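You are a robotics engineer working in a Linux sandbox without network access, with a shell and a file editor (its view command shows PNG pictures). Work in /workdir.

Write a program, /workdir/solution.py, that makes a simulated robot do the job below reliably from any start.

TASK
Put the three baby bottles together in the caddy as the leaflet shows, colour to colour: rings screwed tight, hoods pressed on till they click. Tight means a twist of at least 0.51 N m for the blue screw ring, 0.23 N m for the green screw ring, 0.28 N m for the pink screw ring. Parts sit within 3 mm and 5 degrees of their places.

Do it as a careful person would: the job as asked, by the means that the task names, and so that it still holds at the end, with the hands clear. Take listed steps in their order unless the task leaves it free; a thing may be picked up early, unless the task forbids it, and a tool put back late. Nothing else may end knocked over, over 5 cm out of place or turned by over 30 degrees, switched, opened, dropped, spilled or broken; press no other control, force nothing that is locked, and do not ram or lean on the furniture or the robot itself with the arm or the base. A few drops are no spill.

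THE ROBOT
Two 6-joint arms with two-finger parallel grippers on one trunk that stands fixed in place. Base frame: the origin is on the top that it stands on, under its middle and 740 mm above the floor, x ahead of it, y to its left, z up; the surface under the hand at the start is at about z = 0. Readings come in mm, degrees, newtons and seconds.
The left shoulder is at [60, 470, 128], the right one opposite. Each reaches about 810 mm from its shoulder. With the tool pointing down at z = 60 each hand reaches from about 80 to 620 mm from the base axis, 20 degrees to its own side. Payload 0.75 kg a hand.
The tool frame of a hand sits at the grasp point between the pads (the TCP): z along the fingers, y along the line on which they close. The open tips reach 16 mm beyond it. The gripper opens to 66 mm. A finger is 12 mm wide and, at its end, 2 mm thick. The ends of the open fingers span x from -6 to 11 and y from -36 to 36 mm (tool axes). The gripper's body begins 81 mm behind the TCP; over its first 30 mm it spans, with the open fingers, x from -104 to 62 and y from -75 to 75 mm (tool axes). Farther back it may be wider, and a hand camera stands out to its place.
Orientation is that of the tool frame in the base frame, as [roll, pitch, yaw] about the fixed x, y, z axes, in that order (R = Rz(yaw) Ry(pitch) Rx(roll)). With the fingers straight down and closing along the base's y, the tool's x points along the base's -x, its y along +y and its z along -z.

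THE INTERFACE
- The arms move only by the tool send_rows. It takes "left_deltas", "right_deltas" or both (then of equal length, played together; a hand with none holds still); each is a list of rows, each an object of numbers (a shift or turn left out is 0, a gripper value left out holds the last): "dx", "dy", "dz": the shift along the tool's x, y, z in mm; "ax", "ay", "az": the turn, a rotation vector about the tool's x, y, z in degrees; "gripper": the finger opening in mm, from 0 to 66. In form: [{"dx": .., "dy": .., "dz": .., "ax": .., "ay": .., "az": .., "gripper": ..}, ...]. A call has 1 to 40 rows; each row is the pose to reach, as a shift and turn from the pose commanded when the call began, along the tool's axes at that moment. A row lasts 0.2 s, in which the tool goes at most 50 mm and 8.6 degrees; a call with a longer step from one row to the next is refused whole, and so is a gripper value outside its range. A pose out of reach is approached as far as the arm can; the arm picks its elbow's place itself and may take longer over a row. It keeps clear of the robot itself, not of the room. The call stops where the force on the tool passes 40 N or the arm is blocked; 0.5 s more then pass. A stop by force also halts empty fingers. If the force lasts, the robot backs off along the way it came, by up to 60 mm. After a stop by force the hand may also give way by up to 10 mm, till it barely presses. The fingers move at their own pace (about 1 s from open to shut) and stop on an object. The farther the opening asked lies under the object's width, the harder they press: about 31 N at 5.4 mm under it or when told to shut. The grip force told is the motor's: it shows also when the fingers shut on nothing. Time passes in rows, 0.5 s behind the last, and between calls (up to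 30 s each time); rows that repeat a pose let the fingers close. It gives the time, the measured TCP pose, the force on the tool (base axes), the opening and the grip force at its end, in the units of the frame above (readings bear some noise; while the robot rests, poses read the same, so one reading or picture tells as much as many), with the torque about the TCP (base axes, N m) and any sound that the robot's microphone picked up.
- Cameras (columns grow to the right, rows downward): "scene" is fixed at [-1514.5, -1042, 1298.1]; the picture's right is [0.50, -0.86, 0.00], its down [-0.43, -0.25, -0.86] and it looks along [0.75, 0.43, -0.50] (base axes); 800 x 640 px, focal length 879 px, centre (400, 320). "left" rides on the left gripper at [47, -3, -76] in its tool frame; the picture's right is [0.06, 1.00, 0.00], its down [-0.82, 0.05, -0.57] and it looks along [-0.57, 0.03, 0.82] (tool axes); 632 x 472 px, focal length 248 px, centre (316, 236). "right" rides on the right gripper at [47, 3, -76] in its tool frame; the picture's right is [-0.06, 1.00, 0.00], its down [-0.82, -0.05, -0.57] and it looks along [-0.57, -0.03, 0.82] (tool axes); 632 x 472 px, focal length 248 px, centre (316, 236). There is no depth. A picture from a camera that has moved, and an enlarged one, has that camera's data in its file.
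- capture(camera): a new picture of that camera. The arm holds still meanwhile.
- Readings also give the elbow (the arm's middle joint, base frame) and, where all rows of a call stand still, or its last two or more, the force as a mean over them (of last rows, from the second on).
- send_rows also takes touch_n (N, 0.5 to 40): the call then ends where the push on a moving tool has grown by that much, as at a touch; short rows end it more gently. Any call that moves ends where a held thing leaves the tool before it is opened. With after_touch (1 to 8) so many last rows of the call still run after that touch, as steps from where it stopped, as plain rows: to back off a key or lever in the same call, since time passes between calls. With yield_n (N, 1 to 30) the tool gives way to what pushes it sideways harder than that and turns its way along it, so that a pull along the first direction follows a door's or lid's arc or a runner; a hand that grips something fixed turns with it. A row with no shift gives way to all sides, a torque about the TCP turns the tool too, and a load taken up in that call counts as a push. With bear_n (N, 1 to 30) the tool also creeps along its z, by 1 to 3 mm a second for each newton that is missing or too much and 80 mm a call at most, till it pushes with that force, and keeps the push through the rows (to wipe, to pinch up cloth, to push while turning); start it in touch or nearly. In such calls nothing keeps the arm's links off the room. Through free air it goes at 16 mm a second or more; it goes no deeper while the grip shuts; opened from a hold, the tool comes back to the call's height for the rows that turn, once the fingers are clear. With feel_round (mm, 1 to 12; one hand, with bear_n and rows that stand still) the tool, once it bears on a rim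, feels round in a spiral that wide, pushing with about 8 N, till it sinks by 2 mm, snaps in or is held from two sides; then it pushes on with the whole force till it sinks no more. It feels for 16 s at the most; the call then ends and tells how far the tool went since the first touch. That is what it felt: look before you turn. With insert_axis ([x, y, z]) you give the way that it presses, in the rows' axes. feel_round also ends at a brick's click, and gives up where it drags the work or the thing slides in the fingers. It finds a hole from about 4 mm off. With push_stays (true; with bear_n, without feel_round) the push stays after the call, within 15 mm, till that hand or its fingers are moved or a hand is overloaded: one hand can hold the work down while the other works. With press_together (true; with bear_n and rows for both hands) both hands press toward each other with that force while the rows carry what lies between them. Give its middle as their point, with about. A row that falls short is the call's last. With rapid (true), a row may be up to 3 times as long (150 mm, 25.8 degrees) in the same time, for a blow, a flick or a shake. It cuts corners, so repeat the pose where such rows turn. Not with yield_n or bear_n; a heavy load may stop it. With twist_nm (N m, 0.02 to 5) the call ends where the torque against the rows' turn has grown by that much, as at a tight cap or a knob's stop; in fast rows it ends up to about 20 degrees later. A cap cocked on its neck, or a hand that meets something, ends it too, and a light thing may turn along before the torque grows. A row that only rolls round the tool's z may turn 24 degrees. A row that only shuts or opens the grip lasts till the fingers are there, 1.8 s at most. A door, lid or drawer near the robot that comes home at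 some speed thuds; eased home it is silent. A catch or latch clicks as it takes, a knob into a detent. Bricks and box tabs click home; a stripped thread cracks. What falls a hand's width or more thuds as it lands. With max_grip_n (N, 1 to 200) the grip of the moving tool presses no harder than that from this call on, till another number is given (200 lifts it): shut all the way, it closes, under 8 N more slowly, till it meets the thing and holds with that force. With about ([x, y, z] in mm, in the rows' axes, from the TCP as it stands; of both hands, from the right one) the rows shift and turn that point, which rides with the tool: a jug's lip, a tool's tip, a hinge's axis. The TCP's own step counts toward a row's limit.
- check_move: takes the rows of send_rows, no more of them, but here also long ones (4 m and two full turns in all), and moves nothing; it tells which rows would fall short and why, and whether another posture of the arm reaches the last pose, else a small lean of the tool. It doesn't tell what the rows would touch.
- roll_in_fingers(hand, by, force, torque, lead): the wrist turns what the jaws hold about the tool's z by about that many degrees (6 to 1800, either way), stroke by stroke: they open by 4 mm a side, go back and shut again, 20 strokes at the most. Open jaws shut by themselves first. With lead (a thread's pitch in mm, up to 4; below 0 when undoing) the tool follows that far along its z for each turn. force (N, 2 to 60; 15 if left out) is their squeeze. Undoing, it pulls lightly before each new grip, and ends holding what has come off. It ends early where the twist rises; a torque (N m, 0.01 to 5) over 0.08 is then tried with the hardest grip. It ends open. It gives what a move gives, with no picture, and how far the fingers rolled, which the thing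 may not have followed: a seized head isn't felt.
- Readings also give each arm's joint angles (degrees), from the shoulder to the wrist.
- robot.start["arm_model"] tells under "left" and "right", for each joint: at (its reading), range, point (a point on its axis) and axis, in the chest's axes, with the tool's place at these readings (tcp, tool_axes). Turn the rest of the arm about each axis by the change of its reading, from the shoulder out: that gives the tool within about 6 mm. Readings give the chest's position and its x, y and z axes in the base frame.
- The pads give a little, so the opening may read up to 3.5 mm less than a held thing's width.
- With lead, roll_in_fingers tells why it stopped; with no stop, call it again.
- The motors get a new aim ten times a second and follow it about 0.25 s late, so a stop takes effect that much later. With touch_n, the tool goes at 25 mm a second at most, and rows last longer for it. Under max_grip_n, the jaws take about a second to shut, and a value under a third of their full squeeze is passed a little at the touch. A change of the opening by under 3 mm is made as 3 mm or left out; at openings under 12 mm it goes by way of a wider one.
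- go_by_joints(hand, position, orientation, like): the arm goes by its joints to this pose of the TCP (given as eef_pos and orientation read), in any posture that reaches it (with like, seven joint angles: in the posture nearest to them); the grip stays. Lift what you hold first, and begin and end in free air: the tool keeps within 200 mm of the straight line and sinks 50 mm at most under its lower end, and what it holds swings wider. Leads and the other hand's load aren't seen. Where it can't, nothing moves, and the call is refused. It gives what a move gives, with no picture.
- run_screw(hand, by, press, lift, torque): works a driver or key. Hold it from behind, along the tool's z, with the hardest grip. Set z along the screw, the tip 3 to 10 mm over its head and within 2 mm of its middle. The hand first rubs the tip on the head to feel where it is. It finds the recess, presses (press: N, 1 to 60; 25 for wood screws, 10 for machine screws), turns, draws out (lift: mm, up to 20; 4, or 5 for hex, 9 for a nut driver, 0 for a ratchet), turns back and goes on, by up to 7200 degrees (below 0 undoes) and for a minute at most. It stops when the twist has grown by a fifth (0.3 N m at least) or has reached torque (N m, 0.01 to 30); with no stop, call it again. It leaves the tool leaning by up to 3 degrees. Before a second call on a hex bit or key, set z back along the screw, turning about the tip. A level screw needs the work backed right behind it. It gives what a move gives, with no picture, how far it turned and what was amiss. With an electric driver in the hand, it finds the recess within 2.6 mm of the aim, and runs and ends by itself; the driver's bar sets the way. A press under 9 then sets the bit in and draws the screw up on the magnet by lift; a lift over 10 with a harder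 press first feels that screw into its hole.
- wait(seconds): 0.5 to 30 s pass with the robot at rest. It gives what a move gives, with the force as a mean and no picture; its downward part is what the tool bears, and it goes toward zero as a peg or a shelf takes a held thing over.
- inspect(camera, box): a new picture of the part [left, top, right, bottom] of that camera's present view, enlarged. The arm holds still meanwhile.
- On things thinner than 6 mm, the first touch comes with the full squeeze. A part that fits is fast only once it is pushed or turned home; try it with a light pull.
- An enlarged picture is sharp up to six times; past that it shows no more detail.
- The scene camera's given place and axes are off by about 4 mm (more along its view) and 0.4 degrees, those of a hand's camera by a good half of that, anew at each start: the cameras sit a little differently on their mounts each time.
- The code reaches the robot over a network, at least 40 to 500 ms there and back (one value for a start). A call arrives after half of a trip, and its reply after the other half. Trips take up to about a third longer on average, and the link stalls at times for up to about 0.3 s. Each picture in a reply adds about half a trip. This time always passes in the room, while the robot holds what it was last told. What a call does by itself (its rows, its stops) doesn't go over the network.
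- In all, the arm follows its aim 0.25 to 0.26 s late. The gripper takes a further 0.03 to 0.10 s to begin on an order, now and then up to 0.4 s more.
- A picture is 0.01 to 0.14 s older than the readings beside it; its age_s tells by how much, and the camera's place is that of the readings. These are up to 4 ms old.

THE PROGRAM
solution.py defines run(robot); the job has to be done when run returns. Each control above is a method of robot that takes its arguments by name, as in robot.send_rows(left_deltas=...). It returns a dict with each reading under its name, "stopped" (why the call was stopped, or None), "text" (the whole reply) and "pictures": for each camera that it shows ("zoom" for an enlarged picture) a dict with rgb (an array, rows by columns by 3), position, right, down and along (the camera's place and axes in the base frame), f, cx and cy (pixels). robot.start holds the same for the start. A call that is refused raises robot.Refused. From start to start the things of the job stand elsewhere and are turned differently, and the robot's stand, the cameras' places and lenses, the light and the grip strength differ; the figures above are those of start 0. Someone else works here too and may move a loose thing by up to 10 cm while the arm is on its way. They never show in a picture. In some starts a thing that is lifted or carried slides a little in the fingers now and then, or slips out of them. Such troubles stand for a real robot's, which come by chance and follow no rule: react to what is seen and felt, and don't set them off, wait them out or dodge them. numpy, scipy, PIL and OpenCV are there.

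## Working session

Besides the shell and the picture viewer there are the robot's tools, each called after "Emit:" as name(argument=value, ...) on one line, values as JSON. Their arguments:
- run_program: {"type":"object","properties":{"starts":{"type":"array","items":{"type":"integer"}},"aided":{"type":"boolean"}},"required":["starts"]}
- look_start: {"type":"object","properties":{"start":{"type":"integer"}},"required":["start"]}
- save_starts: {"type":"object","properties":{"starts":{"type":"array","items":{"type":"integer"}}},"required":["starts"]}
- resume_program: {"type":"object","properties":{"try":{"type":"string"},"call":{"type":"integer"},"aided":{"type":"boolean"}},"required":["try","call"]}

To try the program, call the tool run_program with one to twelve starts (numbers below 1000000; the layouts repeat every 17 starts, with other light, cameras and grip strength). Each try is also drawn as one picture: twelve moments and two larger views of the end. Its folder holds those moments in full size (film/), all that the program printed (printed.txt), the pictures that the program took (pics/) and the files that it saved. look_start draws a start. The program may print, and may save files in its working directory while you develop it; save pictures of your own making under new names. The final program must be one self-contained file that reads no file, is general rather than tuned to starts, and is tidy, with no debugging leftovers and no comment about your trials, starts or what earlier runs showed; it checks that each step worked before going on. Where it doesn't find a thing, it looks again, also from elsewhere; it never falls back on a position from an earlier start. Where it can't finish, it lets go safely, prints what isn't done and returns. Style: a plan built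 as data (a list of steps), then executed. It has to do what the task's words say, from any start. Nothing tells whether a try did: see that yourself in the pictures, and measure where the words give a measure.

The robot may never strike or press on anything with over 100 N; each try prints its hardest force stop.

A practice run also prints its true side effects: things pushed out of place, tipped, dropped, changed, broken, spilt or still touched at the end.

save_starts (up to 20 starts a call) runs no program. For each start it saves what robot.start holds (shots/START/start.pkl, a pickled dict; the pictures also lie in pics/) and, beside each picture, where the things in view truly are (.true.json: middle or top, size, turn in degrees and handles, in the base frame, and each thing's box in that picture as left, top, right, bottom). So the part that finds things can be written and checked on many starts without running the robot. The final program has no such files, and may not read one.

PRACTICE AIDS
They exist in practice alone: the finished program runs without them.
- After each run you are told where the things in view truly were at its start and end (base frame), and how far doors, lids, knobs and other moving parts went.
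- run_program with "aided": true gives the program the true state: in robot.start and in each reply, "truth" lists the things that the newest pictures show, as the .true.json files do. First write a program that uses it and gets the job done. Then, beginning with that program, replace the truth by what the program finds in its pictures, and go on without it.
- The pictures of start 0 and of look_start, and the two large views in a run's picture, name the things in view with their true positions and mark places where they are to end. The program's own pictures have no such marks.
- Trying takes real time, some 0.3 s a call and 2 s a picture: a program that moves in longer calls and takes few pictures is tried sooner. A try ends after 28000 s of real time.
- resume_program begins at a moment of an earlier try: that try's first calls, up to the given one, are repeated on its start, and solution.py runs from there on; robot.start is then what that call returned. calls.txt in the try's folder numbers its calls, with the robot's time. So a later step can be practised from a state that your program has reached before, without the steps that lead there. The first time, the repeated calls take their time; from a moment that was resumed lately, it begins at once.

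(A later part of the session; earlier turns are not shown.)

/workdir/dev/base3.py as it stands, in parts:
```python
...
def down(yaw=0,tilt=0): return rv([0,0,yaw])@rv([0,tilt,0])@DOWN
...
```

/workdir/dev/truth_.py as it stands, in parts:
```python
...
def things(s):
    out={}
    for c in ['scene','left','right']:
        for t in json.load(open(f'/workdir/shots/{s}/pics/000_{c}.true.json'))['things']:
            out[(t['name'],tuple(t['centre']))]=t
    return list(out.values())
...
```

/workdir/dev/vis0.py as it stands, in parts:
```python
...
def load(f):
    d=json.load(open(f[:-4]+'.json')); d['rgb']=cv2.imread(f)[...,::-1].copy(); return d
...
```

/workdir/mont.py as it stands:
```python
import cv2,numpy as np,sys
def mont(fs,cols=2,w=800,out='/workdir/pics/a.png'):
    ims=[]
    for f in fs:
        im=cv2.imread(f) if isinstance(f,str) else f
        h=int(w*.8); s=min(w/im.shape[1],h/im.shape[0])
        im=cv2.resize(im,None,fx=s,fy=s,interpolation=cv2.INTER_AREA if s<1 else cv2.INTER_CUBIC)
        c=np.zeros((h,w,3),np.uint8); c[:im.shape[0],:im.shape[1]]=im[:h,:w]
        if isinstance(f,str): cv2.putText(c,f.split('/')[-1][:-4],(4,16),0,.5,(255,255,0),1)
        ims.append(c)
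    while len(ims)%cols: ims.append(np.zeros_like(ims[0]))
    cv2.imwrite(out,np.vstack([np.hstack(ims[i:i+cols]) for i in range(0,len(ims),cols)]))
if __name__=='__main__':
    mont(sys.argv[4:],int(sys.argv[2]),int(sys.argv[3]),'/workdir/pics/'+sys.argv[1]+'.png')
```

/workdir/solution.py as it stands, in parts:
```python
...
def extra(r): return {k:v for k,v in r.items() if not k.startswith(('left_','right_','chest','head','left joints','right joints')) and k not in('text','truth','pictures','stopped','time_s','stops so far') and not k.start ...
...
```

View /workdir/start0/pics/000_scene.png

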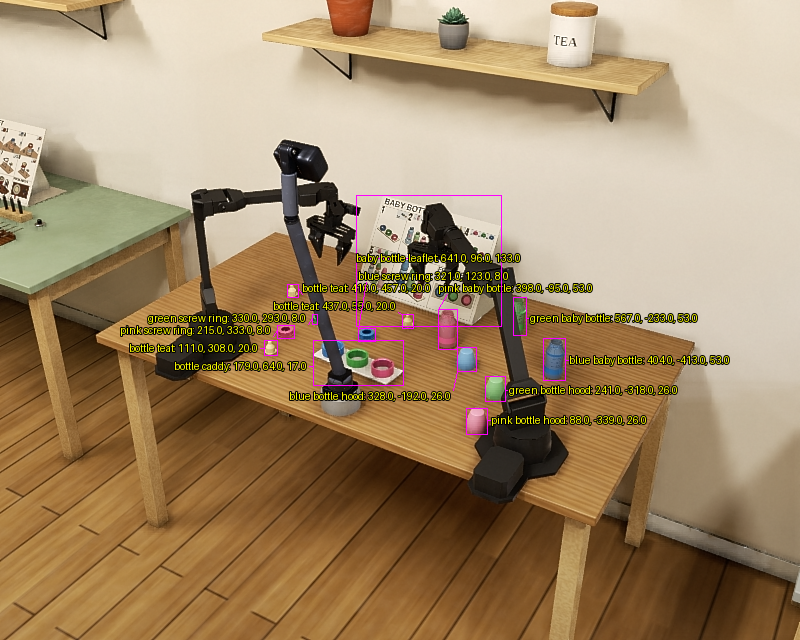

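```bash
cd /workdir; python3 mont.py v 3 632 shots/0/pics/000_left.png shots/4/pics/000_left.png shots/15/pics/000_right.png shots/7/pics/000_right.png shots/8/pics/000_right.png shots/13/pics/000_left.png; cat shots/0/pics/000_left.json; python3 -c "
import pickle
s=pickle.load(open('shots/0/start.pkl','rb')); print(s.keys()); print(s['pictures']['left'].keys())"
```

```text
{"position": [288.8, 247.9, 293.7], "right": [-0.059, 0.9982, 0.0089], "down": [0.8203, 0.0434, 0.5703], "along": [0.569, 0.041, -0.8213], "f": 248.4, "cx": 316.0, "cy": 236.0, "age_s": 0.043}dict_keys(['stopped', 'text', 'time_s', 'left_eef_pos', 'left_orientation', 'left_contact_force', 'left_torque', 'left_finger_gap', 'left_grasp_force', 'left_joint angles', 'left_elbow', 'right_eef_pos', 'right_orientation', 'right_contact_force', 'right_torque', 'right_finger_gap', 'right_grasp_force', 'right_joint angles', 'right_elbow', 'chest position', 'chest axes', 'pictures', 'arm_model'])
dict_keys(['position', 'right', 'down', 'along', 'f', 'cx', 'cy', 'age_s', 'rgb'])
```

View /workdir/pics/v.png

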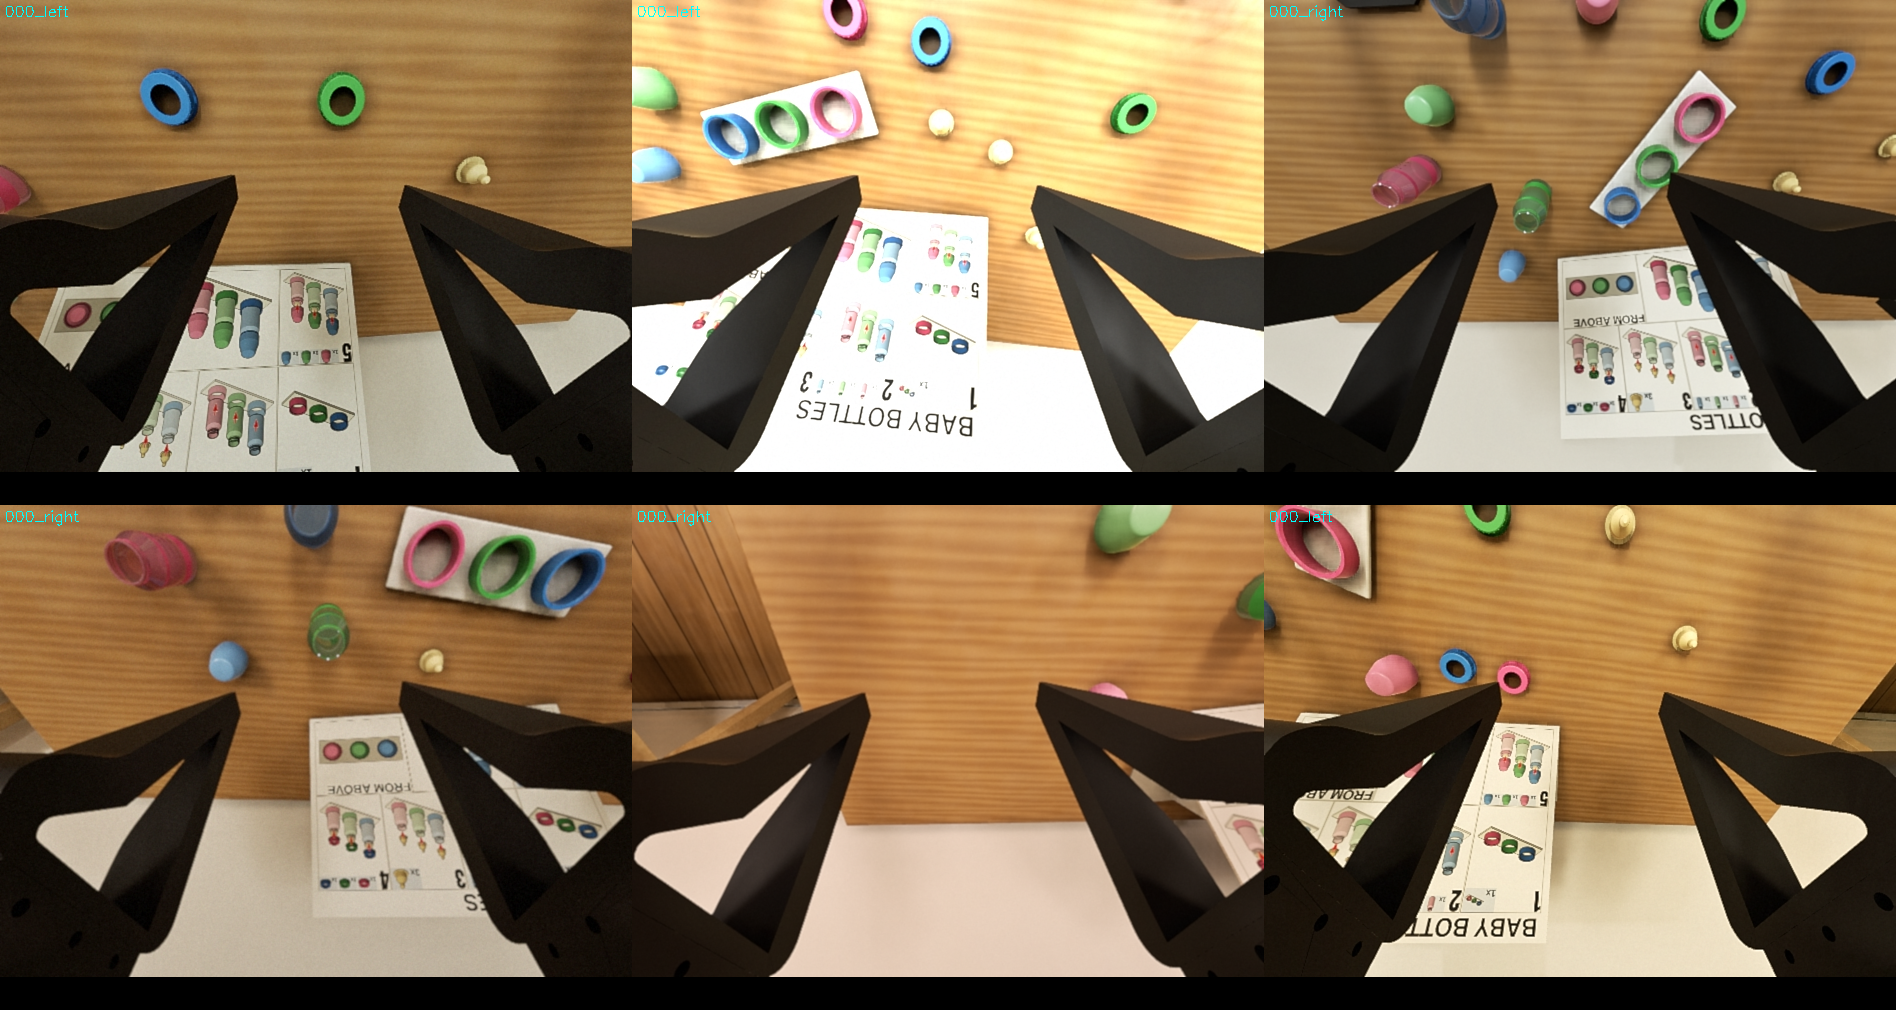

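```bash
mkdir -p /workdir/src && cd /workdir/src && cat > a_geometry.py <<'EOF'
"""Put three baby bottles together in their caddy.

Both hands first look over the table; those pictures locate the parts and calibrate the arms.
Then the steps of PLAN run in the leaflet's order, each guided and checked by close pictures.
Lengths are in mm, angles in degrees.
"""
import cv2
import numpy as np
from scipy.optimize import least_squares
from scipy.spatial.transform import Rotation

COLOURS = ("blue", "green", "pink")
TIGHT_NM = {"blue": 0.51, "green": 0.23, "pink": 0.28}
UP = np.array([0.0, 0.0, 1.0])

# Every part is round: its section as (radius, height) corners, running anticlockwise.
SECTIONS = {
    "bottle": [(0, 0), (22.3, 0), (25, 2.8), (25, 82), (17, 93), (17.8, 96), (17.8, 102),
               (17.5, 106), (0, 106)],
    "teat": [(0, 0), (13, 0), (13, 2.5), (17, 2.5), (17, 4.8), (12.4, 4.8), (12.4, 17.5),
             (10.8, 20), (5.1, 27.6), (5.1, 35.6), (2.8, 38), (0, 39)],
    "ring": [(24.5, 0), (24.5, 3.8), (22.2, 4.3), (22.2, 15), (21.2, 16), (13.4, 16), (13.4, 14),
             (18.5, 14), (18.5, 0), (24.5, 0)],
    "hood": [(0, 0), (25.6, 0), (25.6, 20), (17.6, 48.6), (16.1, 50.2), (0, 50.2)],
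    "cup": [(26, 0), (30.5, 0), (30.5, 24), (28.3, 24), (26, 22), (26, 0)],
}
PLATE_TOP = 10.0
CUP_PITCH = 84.0


class Trouble(Exception):
    """A step went wrong in a way that a new attempt may mend."""


# ---------------------------------------------------------------- geometry

def norm(v):
    return np.linalg.norm(v, axis=-1)


def unit(v):
    return v / np.maximum(norm(v), 1e-9)[..., None]


def spin(axis, degrees):
    """Rotation matrices about x, y or z (0, 1, 2), for one angle or an array of them."""
    angle = np.radians(degrees)
    i, j = (axis + 1) % 3, (axis + 2) % 3
    R = np.zeros(np.shape(angle) + (3, 3))
    R[..., axis, axis] = 1
    R[..., i, i] = R[..., j, j] = np.cos(angle)
    R[..., j, i] = np.sin(angle)
    R[..., i, j] = -np.sin(angle)
    return R


def turn(vector):
    return Rotation.from_rotvec(vector, degrees=True).as_matrix()


def turn_of(R):
    return Rotation.from_matrix(R).as_rotvec(degrees=True)


def angle_between(a, b):
    return np.degrees(np.arccos(np.clip(np.sum(a * b, -1), -1, 1)))


def swing(a, b):
    """The shortest rotation that takes direction a to direction b."""
    axis = np.cross(a, b)
    return turn(unit(axis if norm(axis) > 1e-9 else np.roll(a, 1)) * angle_between(a, b))


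def heading(yaw):
    return spin(2, yaw)[..., 0]


def pointing(yaw, lean):
    """Tool orientation: fingers down, then leant to point along yaw, the camera behind them."""
    return spin(2, yaw) @ spin(1, 180.0 - np.asarray(lean))


class Thing:
    """A round part, placed by the middle of its underside and its axis."""

    def __init__(self, kind, colour, base, axis=UP):
        self.kind, self.colour = kind, colour
        self.base, self.axis = np.array(base, float), np.array(axis, float)
        self.section = np.array(SECTIONS[kind], float)
        self.radius, self.height = self.section.max(0)

    def __str__(self):
        return self.kind if self.kind == "teat" else f"{self.colour} {self.kind}"

    def at(self, height):
        return self.base + height * self.axis

    @property
    def middle(self):
        return self.at(self.height / 2)

    @property
    def tilt(self):
        return angle_between(self.axis, UP)

    def copy(self):
        return Thing(self.kind, self.colour, self.base, self.axis)

    def posts(self):
        """Upright cylinders (x, y, radius, top) that enclose it."""
        if self.tilt > 20:
            return [(*self.at(h)[:2], self.radius + 4, self.at(h)[2] + self.radius)
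                    for h in np.linspace(0.15, 0.85, 3) * self.height]
        steps = {"bottle": [(25, 88), (18, 106)], "teat": [(17, 5), (12.5, 22), (6, 39)],
                 "cup": [(48, 0), (30.5, 24)]}.get(self.kind, [(self.radius, self.height)])
        return [(*self.at(h)[:2], r, self.at(h)[2]) for r, h in steps]

EOF
cat > b_arm.py <<'EOF'

# ---------------------------------------------------------------- the arms

UPPER_ARM = np.array([59.6, 0.0, 300.0])
FOREARM, HAND = 300.0, 199.8
JOINT_LOW = np.array([-90, -100, 6, -150, 20, -168.0])
JOINT_HIGH = np.array([75.3, 66, 172, 150, 122, 168.0])
JOINT_FRICTION = np.array([0.1, 0.45, 0.2, 0.08, 0.22, 0.12])   # degrees of lag
JOINT_BIAS = np.array([0, 0.3, -0.08, 0, 0, 0])
JOINT_STIFFNESS = np.array([3.7, 4.5, 6.0, 3.0, 1.5, 0.245])    # N m per degree
OPEN = 66.0

# Balls (x, y, z, radius) in the tool frame; a finger's y counts from its pad.
FINGER_BALLS = np.array([(2.5, 1, 11, 5), (-2, 4, 0, 5), (7, 4, 0, 5), (-6, 7, -15, 7),
                         (11, 7, -15, 7), (-9, 10, -30, 10), (14, 10, -30, 10), (-12, 12, -47, 13),
                         (17, 12, -47, 13), (-12, 13, -66, 14), (17, 13, -66, 14)], float)
BODY_BALLS = np.array([(x, y, -91, 16) for x in (-8, 8) for y in (-61, -37, 37, 61)]
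                      + [(x, y, -93, 17) for x in (-18, 18) for y in (-14, 14)]
                      + [(x, 0, z, 23) for x in (-55, -90) for z in (-114, -126)]
                      + [(51, 0, -86, 15), (0, 0, -125, 38), (0, 0, -160, 38)], float)


def hand_balls(gap):
    finger = FINGER_BALLS + [0, gap / 2, 0, 0]
    return np.vstack([finger, finger * [1, -1, 1, 1], BODY_BALLS])


class Arm:
    """One arm. Joint angles are always as the motors read them; poses are the true ones."""

    def __init__(self, robot, name):
        self.robot, self.name = robot, name
        self.side = -1 if name == "left" else 1
        self.shoulder = np.array([60.0, -470.0 * self.side, 128.0])
        self.offset, self.sag = np.zeros(6), np.zeros(6)
        self.load = None
        self.read(robot.start)
        self.aim = self.q
        self.in_step = False
        picture = robot.start["pictures"][name]
        p, R = self.chain(self.q)[:2]
        axes = np.array([picture[key] for key in ("right", "down", "along")]).T
        self.drawn_mount = R.T @ (picture["position"] - p), turn(turn_of(R.T @ axes))
        self.mount = self.drawn_mount

    # -- kinematics, for one posture or an array of them

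    def chain(self, q):
        """Tool position and orientation, then a point on each joint's axis and that axis."""
        R1 = spin(2, self.side * q[..., 0])
        R3 = R1 @ spin(1, q[..., 1] + q[..., 2])
        R4 = R3 @ spin(2, self.side * q[..., 3])
        R = R4 @ spin(1, q[..., 4]) @ spin(2, self.side * q[..., 5])
        elbow = self.shoulder + R1 @ spin(1, q[..., 1]) @ UPPER_ARM
        wrist = elbow + FOREARM * R3[..., 2]
        shoulder = np.broadcast_to(self.shoulder, elbow.shape)
        points = np.stack([shoulder, shoulder, elbow, wrist, wrist, wrist], -2)
        axes = np.stack([self.side * R1[..., 2], R1[..., 1], R1[..., 1], self.side * R3[..., 2],
                         R4[..., 1], self.side * R[..., 2]], -2)
        return wrist + HAND * R[..., 2], R, points, axes

    def unchain(self, p, R, flip=1):
        """The joint angles of a tool pose; NaN where it is out of reach."""
        w = p - HAND * R[..., 2] - self.shoulder
        reach, upper = norm(w), norm(UPPER_ARM)
        with np.errstate(invalid="ignore"):
            up = np.arctan2(norm(w[..., :2]), w[..., 2]) - np.arccos(
                (upper ** 2 + reach ** 2 - FOREARM ** 2) / (2 * upper * reach))
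            fore = up + np.pi - np.arccos(
                (upper ** 2 + FOREARM ** 2 - reach ** 2) / (2 * upper * FOREARM))
        azimuth = np.arctan2(w[..., 1], w[..., 0])
        second = up - np.arctan2(UPPER_ARM[0], UPPER_ARM[2])
        M = np.swapaxes(spin(2, np.degrees(azimuth)) @ spin(1, np.degrees(fore)), -1, -2) @ R
        return np.degrees(np.stack([
            self.side * azimuth, second, fore - second,
            self.side * np.arctan2(flip * M[..., 1, 2], flip * M[..., 0, 2]),
            flip * np.arccos(np.clip(M[..., 2, 2], -1, 1)),
            self.side * np.arctan2(flip * M[..., 2, 1], -flip * M[..., 2, 0])], -1))

    def torques(self, q, force, at=None):
        """Joint torques (N m) of a force on the tool's point, or on the point at."""
        p, _, points, axes = self.chain(q)
        arms = (p if at is None else at)[..., None, :] - points
        return np.sum(np.cross(arms, force) * axes, -1) / 1000

    def weight(self, q):
        """Joint torques (N m) of the arm's own weight."""
        p, _, points, _ = self.chain(q)
        ends = points[..., 1, :], points[..., 2, :], points[..., 3, :], p
        return sum(self.torques(q, -9.81 * kg * UP, (a + b) / 2) * (np.arange(6) < joints)
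                   for a, b, kg, joints in zip(ends, ends[1:], (1.2, 1.2, 0.9), (2, 3, 6)))

    def error(self, q):
        return self.offset + self.sag * self.weight(q)

    def pose(self, q=None):
        q = self.q if q is None else q
        return self.chain(q + self.error(q))[:2]

    def solve(self, p, R):
        q = self.unchain(p, R)
        return q - self.error(q - self.error(q))

    def camera(self, p, R):
        return p + R @ self.mount[0], R @ self.mount[1]

    def balls(self, q, gap):
        """Centres and radii of balls that enclose the hand and the two links."""
        p, R, points, _ = self.chain(q + self.offset)
        hand = hand_balls(gap)
        centres = [p[..., None, :] + hand[:, :3] @ np.swapaxes(R, -1, -2)]
        for a, b in ((3, 2), (2, 1)):
            start, end = points[..., a:a + 1, :], points[..., b:b + 1, :]
            centres.append(start + (end - start) * np.linspace(0, 1, 6, endpoint=False)[:, None])
        return np.concatenate(centres, -2), np.r_[hand[:, 3], [42] * 12]

    # -- moving

    def read(self, reply):
        reading = lambda key: np.array(reply[f"{self.name}_{key}"], float)
        R = Rotation.from_euler("xyz", reading("orientation"), degrees=True).as_matrix()
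        self.q = self.unchain(reading("eef_pos"), R)
        self.force, self.torque = reading("contact_force"), reading("torque")
        self.gap = float(reading("finger_gap"))
        self.heard = str(reply.get("heard") or "")

    def lead(self, q, way):
        """How far the aim must lie beyond q for joints that move the given way (-1 to 1)."""
        weight = self.weight(q)
        return way * (JOINT_FRICTION + 0.07 * abs(weight)) - 0.11 * weight - JOINT_BIAS

    def rows(self, aims, start):
        p0, R0 = self.chain(start)[:2]
        p, R = self.chain(np.array(aims))[:2]
        steps = np.c_[(p - p0) @ R0, turn_of(R0.T @ R)]
        return [dict(zip(("dx", "dy", "dz", "ax", "ay", "az"), map(float, s))) for s in steps]

    def subdivide(self, path, mm, degrees):
        """The postures after path[0], with more put between so that the tool's steps are short."""
        out = []
        for a, b in zip(path, path[1:]):
            p, R = self.chain(np.linspace(a, b, 9))[:2]
            shift = 8 * norm(np.diff(p, axis=0)).max()
            twist = 8 * norm(turn_of(np.swapaxes(R[:-1], 1, 2) @ R[1:])).max()
            count = int(max(shift / mm, twist / degrees)) + 1
            out += list(np.linspace(a, b, count + 1)[1:])
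        return out

    def send(self, aims, gripper=None, **options):
        """Play these aims; give the reason if the robot stopped early."""
        aims = self.subdivide([self.aim, *aims], 46, 8.2)
        for first in range(0, len(aims), 40):
            part = aims[first:first + 40]
            rows = self.rows(part, self.aim)
            if gripper is not None:
                rows = [dict(row, gripper=float(gripper)) for row in rows]
            reply = self.robot.send_rows(**{f"{self.name}_deltas": rows}, **options)
            self.read(reply)
            self.aim = part[-1]
            stop = reply["stopped"] or ("out of reach" in reply["text"] and "out of reach")
            if stop:
                self.aim, self.in_step = self.q, False
                return stop
        return None

    def follow(self, path, push=0.0, **options):
        """Go through these postures, leading each joint by its friction; push is newtons down."""
        q = self.q
        middle = self.lead(q, 0)
        way = np.clip((self.aim - q - middle) / (self.lead(q, 1) - middle), -1, 1)
        aims = []
        for target in path:
            moving = np.clip(abs(target - q) / 0.04, 0, 1)
            way = (1 - moving) * 0.7 * way + moving * np.sign(target - q)
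            q = target
            aims.append(q + self.lead(q, way) + self.torques(q, -push * UP) / JOINT_STIFFNESS)
        return self.send(aims, **options)

    def straight(self, p, R, step, start=None):
        """Postures along the straight line to a pose."""
        p0, R0 = start or self.pose()
        twist = turn_of(R0.T @ R)
        count = int(max(norm(p - p0) / step, norm(twist) / 6)) + 1
        t = np.arange(1, count + 1)[:, None] / count
        return self.solve(p0 + t * (p - p0), R0 @ turn(t * twist))

    def line(self, p, R, step=15, **options):
        path = self.straight(p, R, step)
        if np.isnan(path).any():
            raise Trouble(f"the {self.name} hand cannot reach there")
        stop = self.follow(path, **options)
        if stop:
            raise Trouble(f"the {self.name} hand was stopped: {stop}")

    def settle(self, p, R, across=0.8, along=2.0):
        """Go to a pose and correct until the readings agree with it."""
        for _ in range(6):
            self.line(p, R)
            miss = self.pose()[0] - p
            if norm(miss[:2]) < across and abs(miss[2]) < along:
                break

    def grip(self, gap, force=200):
        self.send([self.aim], gripper=gap, max_grip_n=force)

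    def fall_in_step(self):
        """In free air: make the robot's commanded pose known again, as after a stop."""
        if self.in_step:
            return
        aim = self.q + self.lead(self.q, 0)
        p, R = self.chain(aim)[:2]
        try:
            self.read(self.robot.go_by_joints(
                hand=self.name, position=p.tolist(), like=np.insert(aim, 2, 0).tolist(),
                orientation=Rotation.from_matrix(R).as_euler("xyz", degrees=True).tolist()))
        except self.robot.Refused:
            return
        self.aim, self.in_step = aim, True

    def allowed(self, path):
        """Ask the robot whether it would follow these postures."""
        path = self.subdivide([self.aim, *path], 60, 20)
        keep = np.unique(np.linspace(0, len(path) - 1, 40).round().astype(int))
        rows = self.rows([path[i] for i in keep], self.aim)
        try:
            return "fall short" not in self.robot.check_move(**{f"{self.name}_deltas": rows})["text"]
        except self.robot.Refused:
            return True

EOF
cd /workdir; python3 - <<'EOF'
import pickle,glob
for run in ('runs/018_start14','runs/019_start14','runs/020_start14','runs/017_start14','runs/016_start14'):
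    try: L=pickle.load(open(run+'/log.pkl','rb'))
    except Exception as e: print(run,e); continue
    seen=set()
    for l in L:
        if l['name']=='check_move':
            t=l['reply']['text'][:60]
            if t[:30] not in seen and len(seen)<4: seen.add(t[:30]); print(run,repr(l['reply']['text'][:500]))
EOF
grep -h -o "out of reach.\{0,80\}" runs/*/printed.txt | sort | uniq -c | head -5; grep -h -o ".\{0,40\}fall short.\{0,200\}" runs/*/printed.txt | head -3; cat dev/e2.py
```

```text
runs/018_start14 "right hand would fall short: row 9, 10, 11, 12, 13, 14, 15, 16, 17, 18, 19, 20, 21, 22, 23, 24, 25, 26, 27, 28, 29, 30, 31, 32, 33, 34, 35, 36, 37, 38, 39, 40 (row 9: the arm would meet the robot's body; short by 4.0 mm and 0.0 degrees; no clear posture reaches the last pose from here)"
runs/017_start14 "right hand would fall short: row 22, 23, 24, 25, 26, 27, 28, 29, 30, 31, 32, 33, 34, 35, 36, 37, 38, 39, 40 (row 22: the arm would meet the robot's body; short by 8.0 mm and 0.0 degrees; no clear posture reaches the last pose from here)"
runs/017_start14 'every row is in reach'
      1 out of reach, approached as far as the arm can': "row 16 (row 16: the arm would meet the rob
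      1 out of reach, approached as far as the arm can': "row 2 (row 2: the arm would meet the robot
      1 out of reach, approached as far as the arm can': 'row 6 (row 6: joint 6 at its end (1 is at 
topped': None, 'text': 'left hand would fall short: row 1, 2 (row 1: the arm is stretched; short by 360.0 mm and 0.0 degrees; no clear posture reaches the last pose from here)', 'left hand would fall short': 'row 1, 2 (row 1: the arm is stretched; sh
wn [ 330. -100.   20.] right hand would fall short: row 22, 23, 24, 25, 26, 27, 28, 29, 30, 31, 32, 33, 34, 35, 36, 37, 38, 39, 40 (row 22: the arm would meet the robot's body; short by 8.0 mm and 0.0 degrees; no clear posture reaches the last pose f
wn [ 100. -300.   20.] right hand would fall short: row 2, 3, 4, 5, 6, 7, 8, 9, 10, 11, 12, 13, 14, 15, 16, 17, 18, 19, 20, 21, 22, 23, 24, 25, 26, 27, 28, 29, 30, 31, 32, 33, 34, 35, 36, 37, 38, 39, 40 (row 2: the arm would meet the robot's body; sh
import re
def run(robot):
  g=Rig(robot)
  try:
    L=Arm(g,'left'); A=Arm(g,'right')
    L.sync([250,720,300],down()); A.sync([330,-330,240],down())
    def chk(poses):
        p0,R0=A.k.fk(A.qc)
        rows=[dict(zip(KEYS,map(float,np.r_[R0.T@(p-p0),vr(R0.T@R)]))) for p,R in poses]
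        t=g.call('check_move',right_deltas=rows)['text']
        m=re.search(r'\(row (\d+): ([^;]*); short by ([\d.]+) mm and ([\d.]+)',t)
        if not m: return 'ok'
        i=int(m[1])-1; p,R=poses[i]
        return f"{i} tcp {p.round()} wrist {(p-199.8*R[:,2]).round()} {m[2][-16:]} {m[3]} {m[4]}"
    for name,R,z,x0 in (('down60',down(60),60,280),('down-90',down(-30),60,280),('tilt to mast 45',down(180,-45)@rz(180),60,250),('horiz',down(0,-80),75,470),('along y',down(90,-60),75,280)):
        print(name)
        for y in range(-480,161,40):
            print('  ',chk([(np.array([x0-8.*i,y,z]),R) for i in range(40)]))
  finally: g.save()
```

```bash
cd /workdir/src && cat > c_room.py <<'EOF'

# ---------------------------------------------------------------- room to move

MAST_BALLS = np.array([(0, 0, 0, 52), (0, 0, 45, 48)]
                      + [(-0.33 * h, 0, 90 + h, 42) for h in range(0, 400, 50)], float)
LEAFLET_WIDTH, LEAFLET_HEIGHT, LEAFLET_SLOPE = 420.0, 265.0, 0.5


def box_distance(*beyond):
    """Signed distance to a box, from how far a point lies beyond each pair of its faces."""
    beyond = np.stack(np.broadcast_arrays(*beyond))
    return np.sqrt(np.sum(np.maximum(beyond, 0) ** 2, 0)) + np.minimum(beyond.max(0), 0)


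class Room:
    """What is known to stand on the table, and ways for the arms between it."""

    def __init__(self, arms):
        self.arms = arms
        self.things = []
        self.leaflet = None     # middle of its foot line, and the level direction into it
        self.random = np.random.default_rng(0)

    def other(self, arm):
        return self.arms[self.arms[0] is arm]

    def clearance(self, arm, q, gap=OPEN, skip=(), partner=None, laden=False):
        """Least free distance for each posture; below zero where it can't be taken."""
        q = np.atleast_2d(q)
        valid = ((q >= JOINT_LOW) & (q <= JOINT_HIGH)).all(1)
        out = np.full(len(q), -99.0)
        for part in np.array_split(np.flatnonzero(valid), valid.sum() // 200 + 1):
            if len(part):
                out[part] = self.free_distance(arm, q[part], gap, skip, partner, laden)
        return out

    def free_distance(self, arm, q, gap, skip, partner, laden):
        centres, radii = arm.balls(q, gap)
        p, R = arm.pose(q)
        if laden and arm.load:
            held = arm.load.in_hand
            spots = held.at(np.linspace(0.15, 0.85, 3)[:, None] * held.height)
            centres = np.concatenate([p[:, None] + spots @ np.swapaxes(R, 1, 2), centres], 1)
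            radii = np.r_[[held.radius + 2] * 3, radii]
        held = [a.load for a in self.arms]
        posts = np.array([post for t in self.things if t not in skip and t not in held
                          for post in t.posts()] + [(*self.other(arm).shoulder[:2], 95, 170)])
        x, y, z = (centres[..., i, None] for i in range(3))
        free = [box_distance(np.hypot(x - posts[:, 0], y - posts[:, 1]) - posts[:, 2],
                             z - posts[:, 3]).min(2) - radii]
        free.append(centres[..., 2] - radii + 12)
        balls = MAST_BALLS if partner is None else np.vstack([MAST_BALLS, np.column_stack(partner)])
        free.append((norm(centres[:, :, None] - balls[:, :3]) - balls[:, 3]).min(2) - radii)
        hand = slice(None, -10)
        free.append(box_distance(norm(centres[:, hand, :2] - arm.shoulder[:2]) - 62,
                                 centres[:, hand, 2] - 175) - radii[hand])
        if self.leaflet:
            foot, inward = self.leaflet
            depth, height = (centres - foot) @ inward, centres[..., 2]
            free.append(box_distance(
                (LEAFLET_SLOPE * height - depth) / np.hypot(1, LEAFLET_SLOPE), depth - 200,
                abs((centres - foot) @ np.cross(UP, inward)) - LEAFLET_WIDTH / 2,
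                height - LEAFLET_HEIGHT) - radii - 4)
        return np.concatenate(free, 1).min(1)

    def routes(self, arm, goal, margin=22.0):
        """Ways from the present posture to the goal, as lists of postures, the shortest first."""
        other = self.other(arm)
        partner = other.balls(other.q, OPEN)
        free = lambda q: self.clearance(arm, np.clip(q, JOINT_LOW, JOINT_HIGH), arm.gap,
                                        partner=partner, laden=True)
        ends = np.array([arm.q, goal])
        end_free = free(ends)
        weights = np.array([8, 7, 5, 3, 3, 1.5])

        def passable(a, b):
            q = np.linspace(a, b, int(norm((b - a) * weights) / 18) + 2)
            away = norm((q[:, None] - ends) * weights)
            return (free(q) >= np.minimum((end_free - 3 + 0.15 * away).min(1), margin)).all()

        if passable(*ends):
            yield [goal]
        p, R = arm.pose(ends)
        raised = [arm.solve(p + h * UP, R) for h in (30, 70, 120, 180)]
        mix = self.random.random((400, 1))
        loose = ends[0] + mix * (ends[1] - ends[0]) + self.random.random((400, 1)) * (
            self.random.normal(size=(400, 6)) * [25, 15, 15, 20, 15, 20] - [8, 25, 0, 0, 0, 0])
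        vias = np.vstack(raised + [loose])
        vias = np.clip(vias[np.isfinite(vias).all(1)], JOINT_LOW + 1, JOINT_HIGH - 1)
        vias = vias[free(vias) > margin + 5]
        legs = norm((vias[:, None] - ends) * weights)
        first = [i for i in np.argsort(legs[:, 0])[:70] if passable(ends[0], vias[i])]
        last = [i for i in np.argsort(legs[:, 1])[:70] if passable(vias[i], ends[1])]
        length = lambda i, j: legs[i, 0] + norm((vias[i] - vias[j]) * weights) + legs[j, 1]
        for i, j in sorted(((i, j) for i in first for j in last), key=lambda ij: length(*ij))[:400]:
            if passable(vias[i], vias[j]):
                yield [vias[i], vias[j], goal]

    def travel(self, arm, goal):
        """Take the arm to a posture through free air."""
        arm.fall_in_step()
        for count, route in enumerate(self.routes(arm, goal)):
            if arm.allowed(route):
                path = []
                for a, b in zip([arm.q, *route], route):
                    path += arm.subdivide([a, b], 30 if arm.load else 40, 7.5) + [b]
                stop = arm.follow(path[:-1])
                if stop:
                    raise Trouble(f"the {arm.name} arm was stopped on its way: {stop}")
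                return
            if count > 5:
                break
        raise Trouble(f"no free way for the {arm.name} arm")

EOF
cd /workdir; cat > build.py <<'EOF'
import sys,glob
# usage: build.py [extra.py ...]  -> solution.py (src/[a-y]_*.py + extras) and dev/sol.py (for offline import)
src=''.join(open(f).read() for f in sorted(glob.glob('/workdir/src/[a-y]_*.py')))
src=src.rstrip('\n')+'\n'
open('/workdir/dev/sol.py','w').write(src)
if '-n' not in sys.argv: open('/workdir/solution.py','w').write(src+''.join('\n\n'+open(f).read() for f in sys.argv[1:]))
EOF
python3 build.py -n; cat > dev/off.py <<'EOF'
from sol import *
import pickle,truth_
np.set_printoptions(precision=1,suppress=True,linewidth=170)
class FR:
    def __init__(s,n): s.start=pickle.load(open(f'/workdir/shots/{n}/start.pkl','rb'))
def true_things(T):
    out=[];leaf=None
    for t in T:
        w=t['name'].split(); k=w[-1]; p=np.array([*t['centre'][:2],0.])
        if k in SECTIONS: out.append(Thing(k,w[0] if k!='teat' else 'cream',p))
        if k=='caddy': out+=[Thing('cup',c,p+heading(t['yaw'])*84*i+10*UP) for c,i in zip(COLOURS,(-1,0,1))]
        if k=='leaflet': n=heading(t['yaw']+90); leaf=(p-96.5*n,n)
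    return out,leaf
def world(n):
    r=FR(n); arms=[Arm(r,'left'),Arm(r,'right')]; room=Room(arms)
    T=truth_.things(n%17); room.things,room.leaflet=true_things(T)
    return room
EOF
cat > dev/feas.py <<'EOF'
from off import *
import time
Y=np.arange(-180,180,10.)
for n in range(17):
    room=world(n); cups=[t for t in room.things if t.kind=='cup']
    room.things=[t for t in room.things if t.kind in('cup','hood')]
    st={}
    for c in cups:
        st[c]=[Thing('bottle',c.colour,c.base),Thing('teat','',c.base+103*UP),Thing('ring',c.colour,c.base+95*UP)]; room.things+=st[c]
    print('==',n)
    for c in cups:
        s=f'{c.colour:6}{c.base[:2]}'; best=[]
        scr={}
        for a in room.arms:
            out=[]
            for lean in(0,-10,10,20,30,40):
                q=a.solve(c.base+115*UP,pointing(Y,lean)); cl=room.clearance(a,q,60,skip=st[c]); ok=cl>5
                out.append(int(ok.sum()*10)); 
                if lean<=20: scr.setdefault(a,[]).extend((lean,y,qq) for y,qq in zip(Y[ok][::2],q[ok][::2]))
            s+=f' {a.name[0]} {out}'
        for a in room.arms:
            b=room.other(a); res=[]
            if not scr.get(b): continue
            for lean in(85,75,65,55,45,-55,-45):
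              for z in (45,65):
                R=pointing(Y,lean); q=a.solve(c.base+z*UP,R); cl=np.minimum(room.clearance(a,q,62,skip=st[c]),room.clearance(a,a.solve(c.base+z*UP-45*R[...,2],R),62,skip=st[c]))
                for y,qq,k in zip(Y,q,cl):
                    if k>3:
                        part=a.balls(qq,50); kk=room.clearance(b,np.array([x[2] for x in scr[b]]),50,skip=st[c],partner=part)
                        if kk.max()>3: res.append((round(min(k,kk.max())),lean,z,y))
            s+=f' hold-{a.name[0]} {len(res)} {max(res) if res else ""}'.replace('np.float64','')
        print(s)
EOF
cd dev; time python3 feas.py
```

```text
== 0
blue  [184.9 147.8] l [330, 340, 330, 220, 190, 160] r [0, 0, 0, 10, 40, 20] hold-l 55 (24, 85, 65, (-140.0)) hold-r 0 
green [179.  64.] l [340, 200, 200, 170, 170, 100] r [0, 100, 100, 100, 100, 50] hold-l 11 (10, 75, 45, (-180.0)) hold-r 7 (7, -55, 45, (-10.0))
pink  [173.1 -19.8] l [0, 120, 120, 160, 130, 70] r [0, 160, 160, 170, 170, 140] hold-l 7 (9, -55, 45, (0.0)) hold-r 73 (23, 85, 65, (110.0))
== 1
blue  [ 398.3 -203.2] l [0, 0, 0, 0, 0, 0] r [330, 340, 330, 330, 330, 240] hold-l 0 
green [ 410. -120.] l [0, 0, 0, 0, 0, 30] r [340, 340, 340, 340, 280, 150] hold-l 9 (10, -55, 45, (170.0))
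pink  [421.7 -36.8] l [0, 0, 0, 100, 120, 140] r [330, 180, 210, 190, 190, 110] hold-l 93 (26, 85, 65, (-80.0)) hold-r 12 (18, 85, 65, (-30.0))
== 2
blue  [327.5  47. ] l [340, 340, 330, 340, 270, 230] r [0, 130, 150, 160, 170, 80] hold-l 108 (26, 85, 65, (-100.0)) hold-r 0 
green [329. -37.] l [0, 160, 180, 180, 180, 110] r [330, 340, 330, 320, 260, 150] hold-l 0  hold-r 0 
pink  [ 330.5 -121. ] l [0, 0, 0, 0, 80, 50] r [340, 340, 330, 330, 330, 240] hold-l 0 
== 3
blue  [189.   -6.5] l [340, 180, 180, 170, 140, 80] r [340, 180, 180, 180, 150, 80] hold-l 18 (16, 75, 65, (-90.0)) hold-r 17 (15, 75, 65, (90.0))
green [273.  -8.] l [340, 340, 340, 280, 180, 100] r [340, 340, 340, 320, 200, 100] hold-l 24 (16, 85, 65, (-90.0)) hold-r 11 (12, 65, 65, (90.0))
pink  [357.   -9.5] l [330, 190, 210, 190, 190, 130] r [340, 260, 280, 220, 210, 130] hold-l 72 (21, 85, 65, (-120.0)) hold-r 69 (22, 85, 65, (120.0))
== 4
blue  [354.2 -56.7] l [0, 40, 70, 130, 150, 80] r [340, 340, 340, 340, 260, 210] hold-l 0  hold-r 61 (18, 75, 65, (130.0))
green [331.  24.] l [330, 340, 330, 280, 250, 160] r [330, 190, 210, 190, 190, 110] hold-l 0  hold-r 0 
pink  [307.8 104.7] l [340, 340, 340, 340, 340, 280] r [0, 0, 0, 80, 120, 60] hold-l 78 (23, 85, 65, (-90.0)) hold-r 0 
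== 5
blue  [328.9 124.9] l [340, 340, 330, 330, 330, 240] r [0, 0, 0, 0, 80, 40] hold-r 0 
green [326.  41.] l [330, 340, 330, 330, 270, 130] r [0, 150, 170, 170, 180, 80] hold-l 0  hold-r 0 
pink  [323.1 -42.9] l [0, 150, 170, 170, 180, 80] r [330, 340, 330, 330, 270, 230] hold-l 0  hold-r 84 (26, 85, 65, (130.0))
== 6
blue  [113.2  44.9] l [0, 0, 0, 60, 120, 60] r [0, 0, 0, 0, 80, 20] hold-r 0 
green [195.  26.] l [340, 220, 220, 180, 180, 100] r [340, 180, 180, 150, 130, 60] hold-l 8 (6, 65, 65, (-110.0)) hold-r 4 (7, 75, 65, (90.0))
pink  [276.8   7.1] l [340, 340, 340, 320, 220, 130] r [340, 340, 340, 280, 180, 140] hold-l 82 (23, 85, 65, (-140.0)) hold-r 79 (25, 85, 65, (120.0))
== 7
blue  [329.7 -43.8] l [0, 140, 160, 170, 170, 170] r [340, 340, 330, 340, 270, 160] hold-l 82 (26, 85, 65, (-80.0)) hold-r 7 (7, 65, 65, (160.0))
green [ 318. -127.] l [0, 0, 0, 0, 80, 40] r [340, 340, 330, 330, 330, 180] hold-l 0 
pink  [ 306.3 -210.2] l [0, 0, 0, 0, 0, 0] r [340, 340, 330, 330, 330, 260] hold-l 0 
== 8
blue  [112.6 -66.1] l [0, 0, 0, 0, 60, 20] r [0, 0, 0, 80, 120, 80] hold-l 0 
green [191. -36.] l [0, 170, 170, 140, 120, 60] r [340, 220, 220, 170, 180, 100] hold-l 0  hold-r 27 (15, 75, 65, (110.0))
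pink  [269.4  -5.9] l [340, 340, 340, 290, 170, 150] r [340, 340, 340, 320, 200, 130] hold-l 87 (26, 85, 65, (-120.0)) hold-r 79 (24, 85, 65, (150.0))
== 9
blue  [331.4  40.9] l [340, 340, 330, 330, 260, 210] r [0, 140, 160, 170, 170, 90] hold-l 94 (26, 85, 65, (-100.0)) hold-r 0 
green [327. -43.] l [0, 140, 160, 170, 170, 100] r [340, 340, 330, 330, 270, 150] hold-l 0  hold-r 0 
pink  [ 322.6 -126.9] l [0, 0, 0, 0, 80, 40] r [340, 340, 330, 330, 330, 250] hold-l 0 
== 10
blue  [355.8 -85.1] l [0, 0, 0, 80, 110, 90] r [340, 340, 330, 330, 290, 190] hold-l 24 (15, 65, 65, (-130.0)) hold-r 62 (20, 85, 65, (110.0))
green [272. -91.] l [0, 60, 90, 130, 110, 80] r [330, 340, 330, 330, 330, 170] hold-l 18 (14, 85, 65, (-90.0)) hold-r 29 (14, 85, 65, (90.0))
pink  [188.2 -96.9] l [0, 40, 40, 70, 80, 60] r [330, 280, 270, 210, 190, 90] hold-l 9 (13, 75, 65, (-90.0)) hold-r 21 (18, 75, 65, (90.0))
== 11
blue  [ 330.3 -135.7] l [0, 0, 0, 0, 60, 60] r [330, 340, 330, 330, 330, 260] hold-l 0 
green [323. -52.] l [0, 120, 140, 160, 170, 80] r [340, 340, 330, 330, 280, 170] hold-l 0  hold-r 0 
pink  [315.7  31.7] l [330, 330, 330, 330, 270, 230] r [340, 190, 210, 200, 190, 90] hold-l 100 (26, 85, 65, (-100.0)) hold-r 0 
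== 12
blue  [348.2 -42.7] l [0, 100, 130, 150, 170, 110] r [340, 340, 340, 300, 260, 160] hold-l 63 (20, 85, 65, (-110.0)) hold-r 59 (19, 75, 65, (130.0))
green [265. -31.] l [340, 300, 320, 240, 150, 90] r [340, 340, 340, 340, 240, 100] hold-l 31 (15, 85, 65, (-100.0)) hold-r 19 (14, 75, 65, (80.0))
pink  [181.8 -19.3] l [0, 160, 160, 160, 130, 70] r [340, 180, 180, 170, 160, 70] hold-l 25 (19, 75, 65, (-90.0)) hold-r 8 (10, 75, 65, (90.0))
== 13
blue  [125.6  77.1] l [0, 0, 0, 120, 140, 80] r [0, 0, 0, 0, 60, 20] hold-r 0 
green [204.  47.] l [330, 300, 290, 210, 190, 100] r [340, 180, 180, 130, 110, 60] hold-l 30 (16, 85, 65, (-110.0)) hold-r 0 
pink  [282.4  16.9] l [340, 340, 340, 340, 260, 130] r [340, 340, 340, 250, 180, 150] hold-l 67 (20, 85, 65, (-120.0)) hold-r 59 (20, 75, 65, (80.0))
== 14
blue  [337.9  58.8] l [340, 340, 340, 340, 280, 230] r [0, 70, 90, 140, 150, 90] hold-l 107 (25, 85, 65, (-80.0)) hold-r 0 
green [332. -25.] l [330, 190, 210, 190, 190, 120] r [330, 340, 330, 290, 250, 150] hold-l 0  hold-r 0 
pink  [ 326.1 -108.8] l [0, 0, 0, 60, 100, 60] r [340, 340, 340, 340, 340, 250] hold-l 0  hold-r 93 (23, 85, 65, (110.0))
== 15
blue  [ 430.  -167.4] l [0, 0, 0, 0, 0, 0] r [330, 340, 330, 330, 310, 200] hold-l 0 
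green [ 362. -118.] l [0, 0, 0, 0, 70, 50] r [330, 340, 330, 330, 330, 140] hold-l 14 (12, 85, 65, (-120.0))
pink  [294.  -68.6] l [0, 110, 130, 160, 130, 120] r [330, 330, 330, 330, 330, 180] hold-l 66 (23, 85, 65, (-90.0)) hold-r 4 (8, 55, 45, (40.0))
== 16
blue  [ 323.  -200.5] l [0, 0, 0, 0, 0, 0] r [340, 340, 340, 330, 330, 250] hold-l 0 
green [ 307. -118.] l [0, 0, 0, 50, 100, 20] r [340, 340, 340, 340, 340, 180] hold-l 0  hold-r 1 (3, -55, 45, (0.0))
pink  [291.  -35.5] l [340, 220, 240, 210, 160, 140] r [340, 340, 330, 330, 280, 120] hold-l 82 (26, 85, 65, (-90.0)) hold-r 0 
real	0m42.542s
user	0m38.670s
sys	0m3.056s
```

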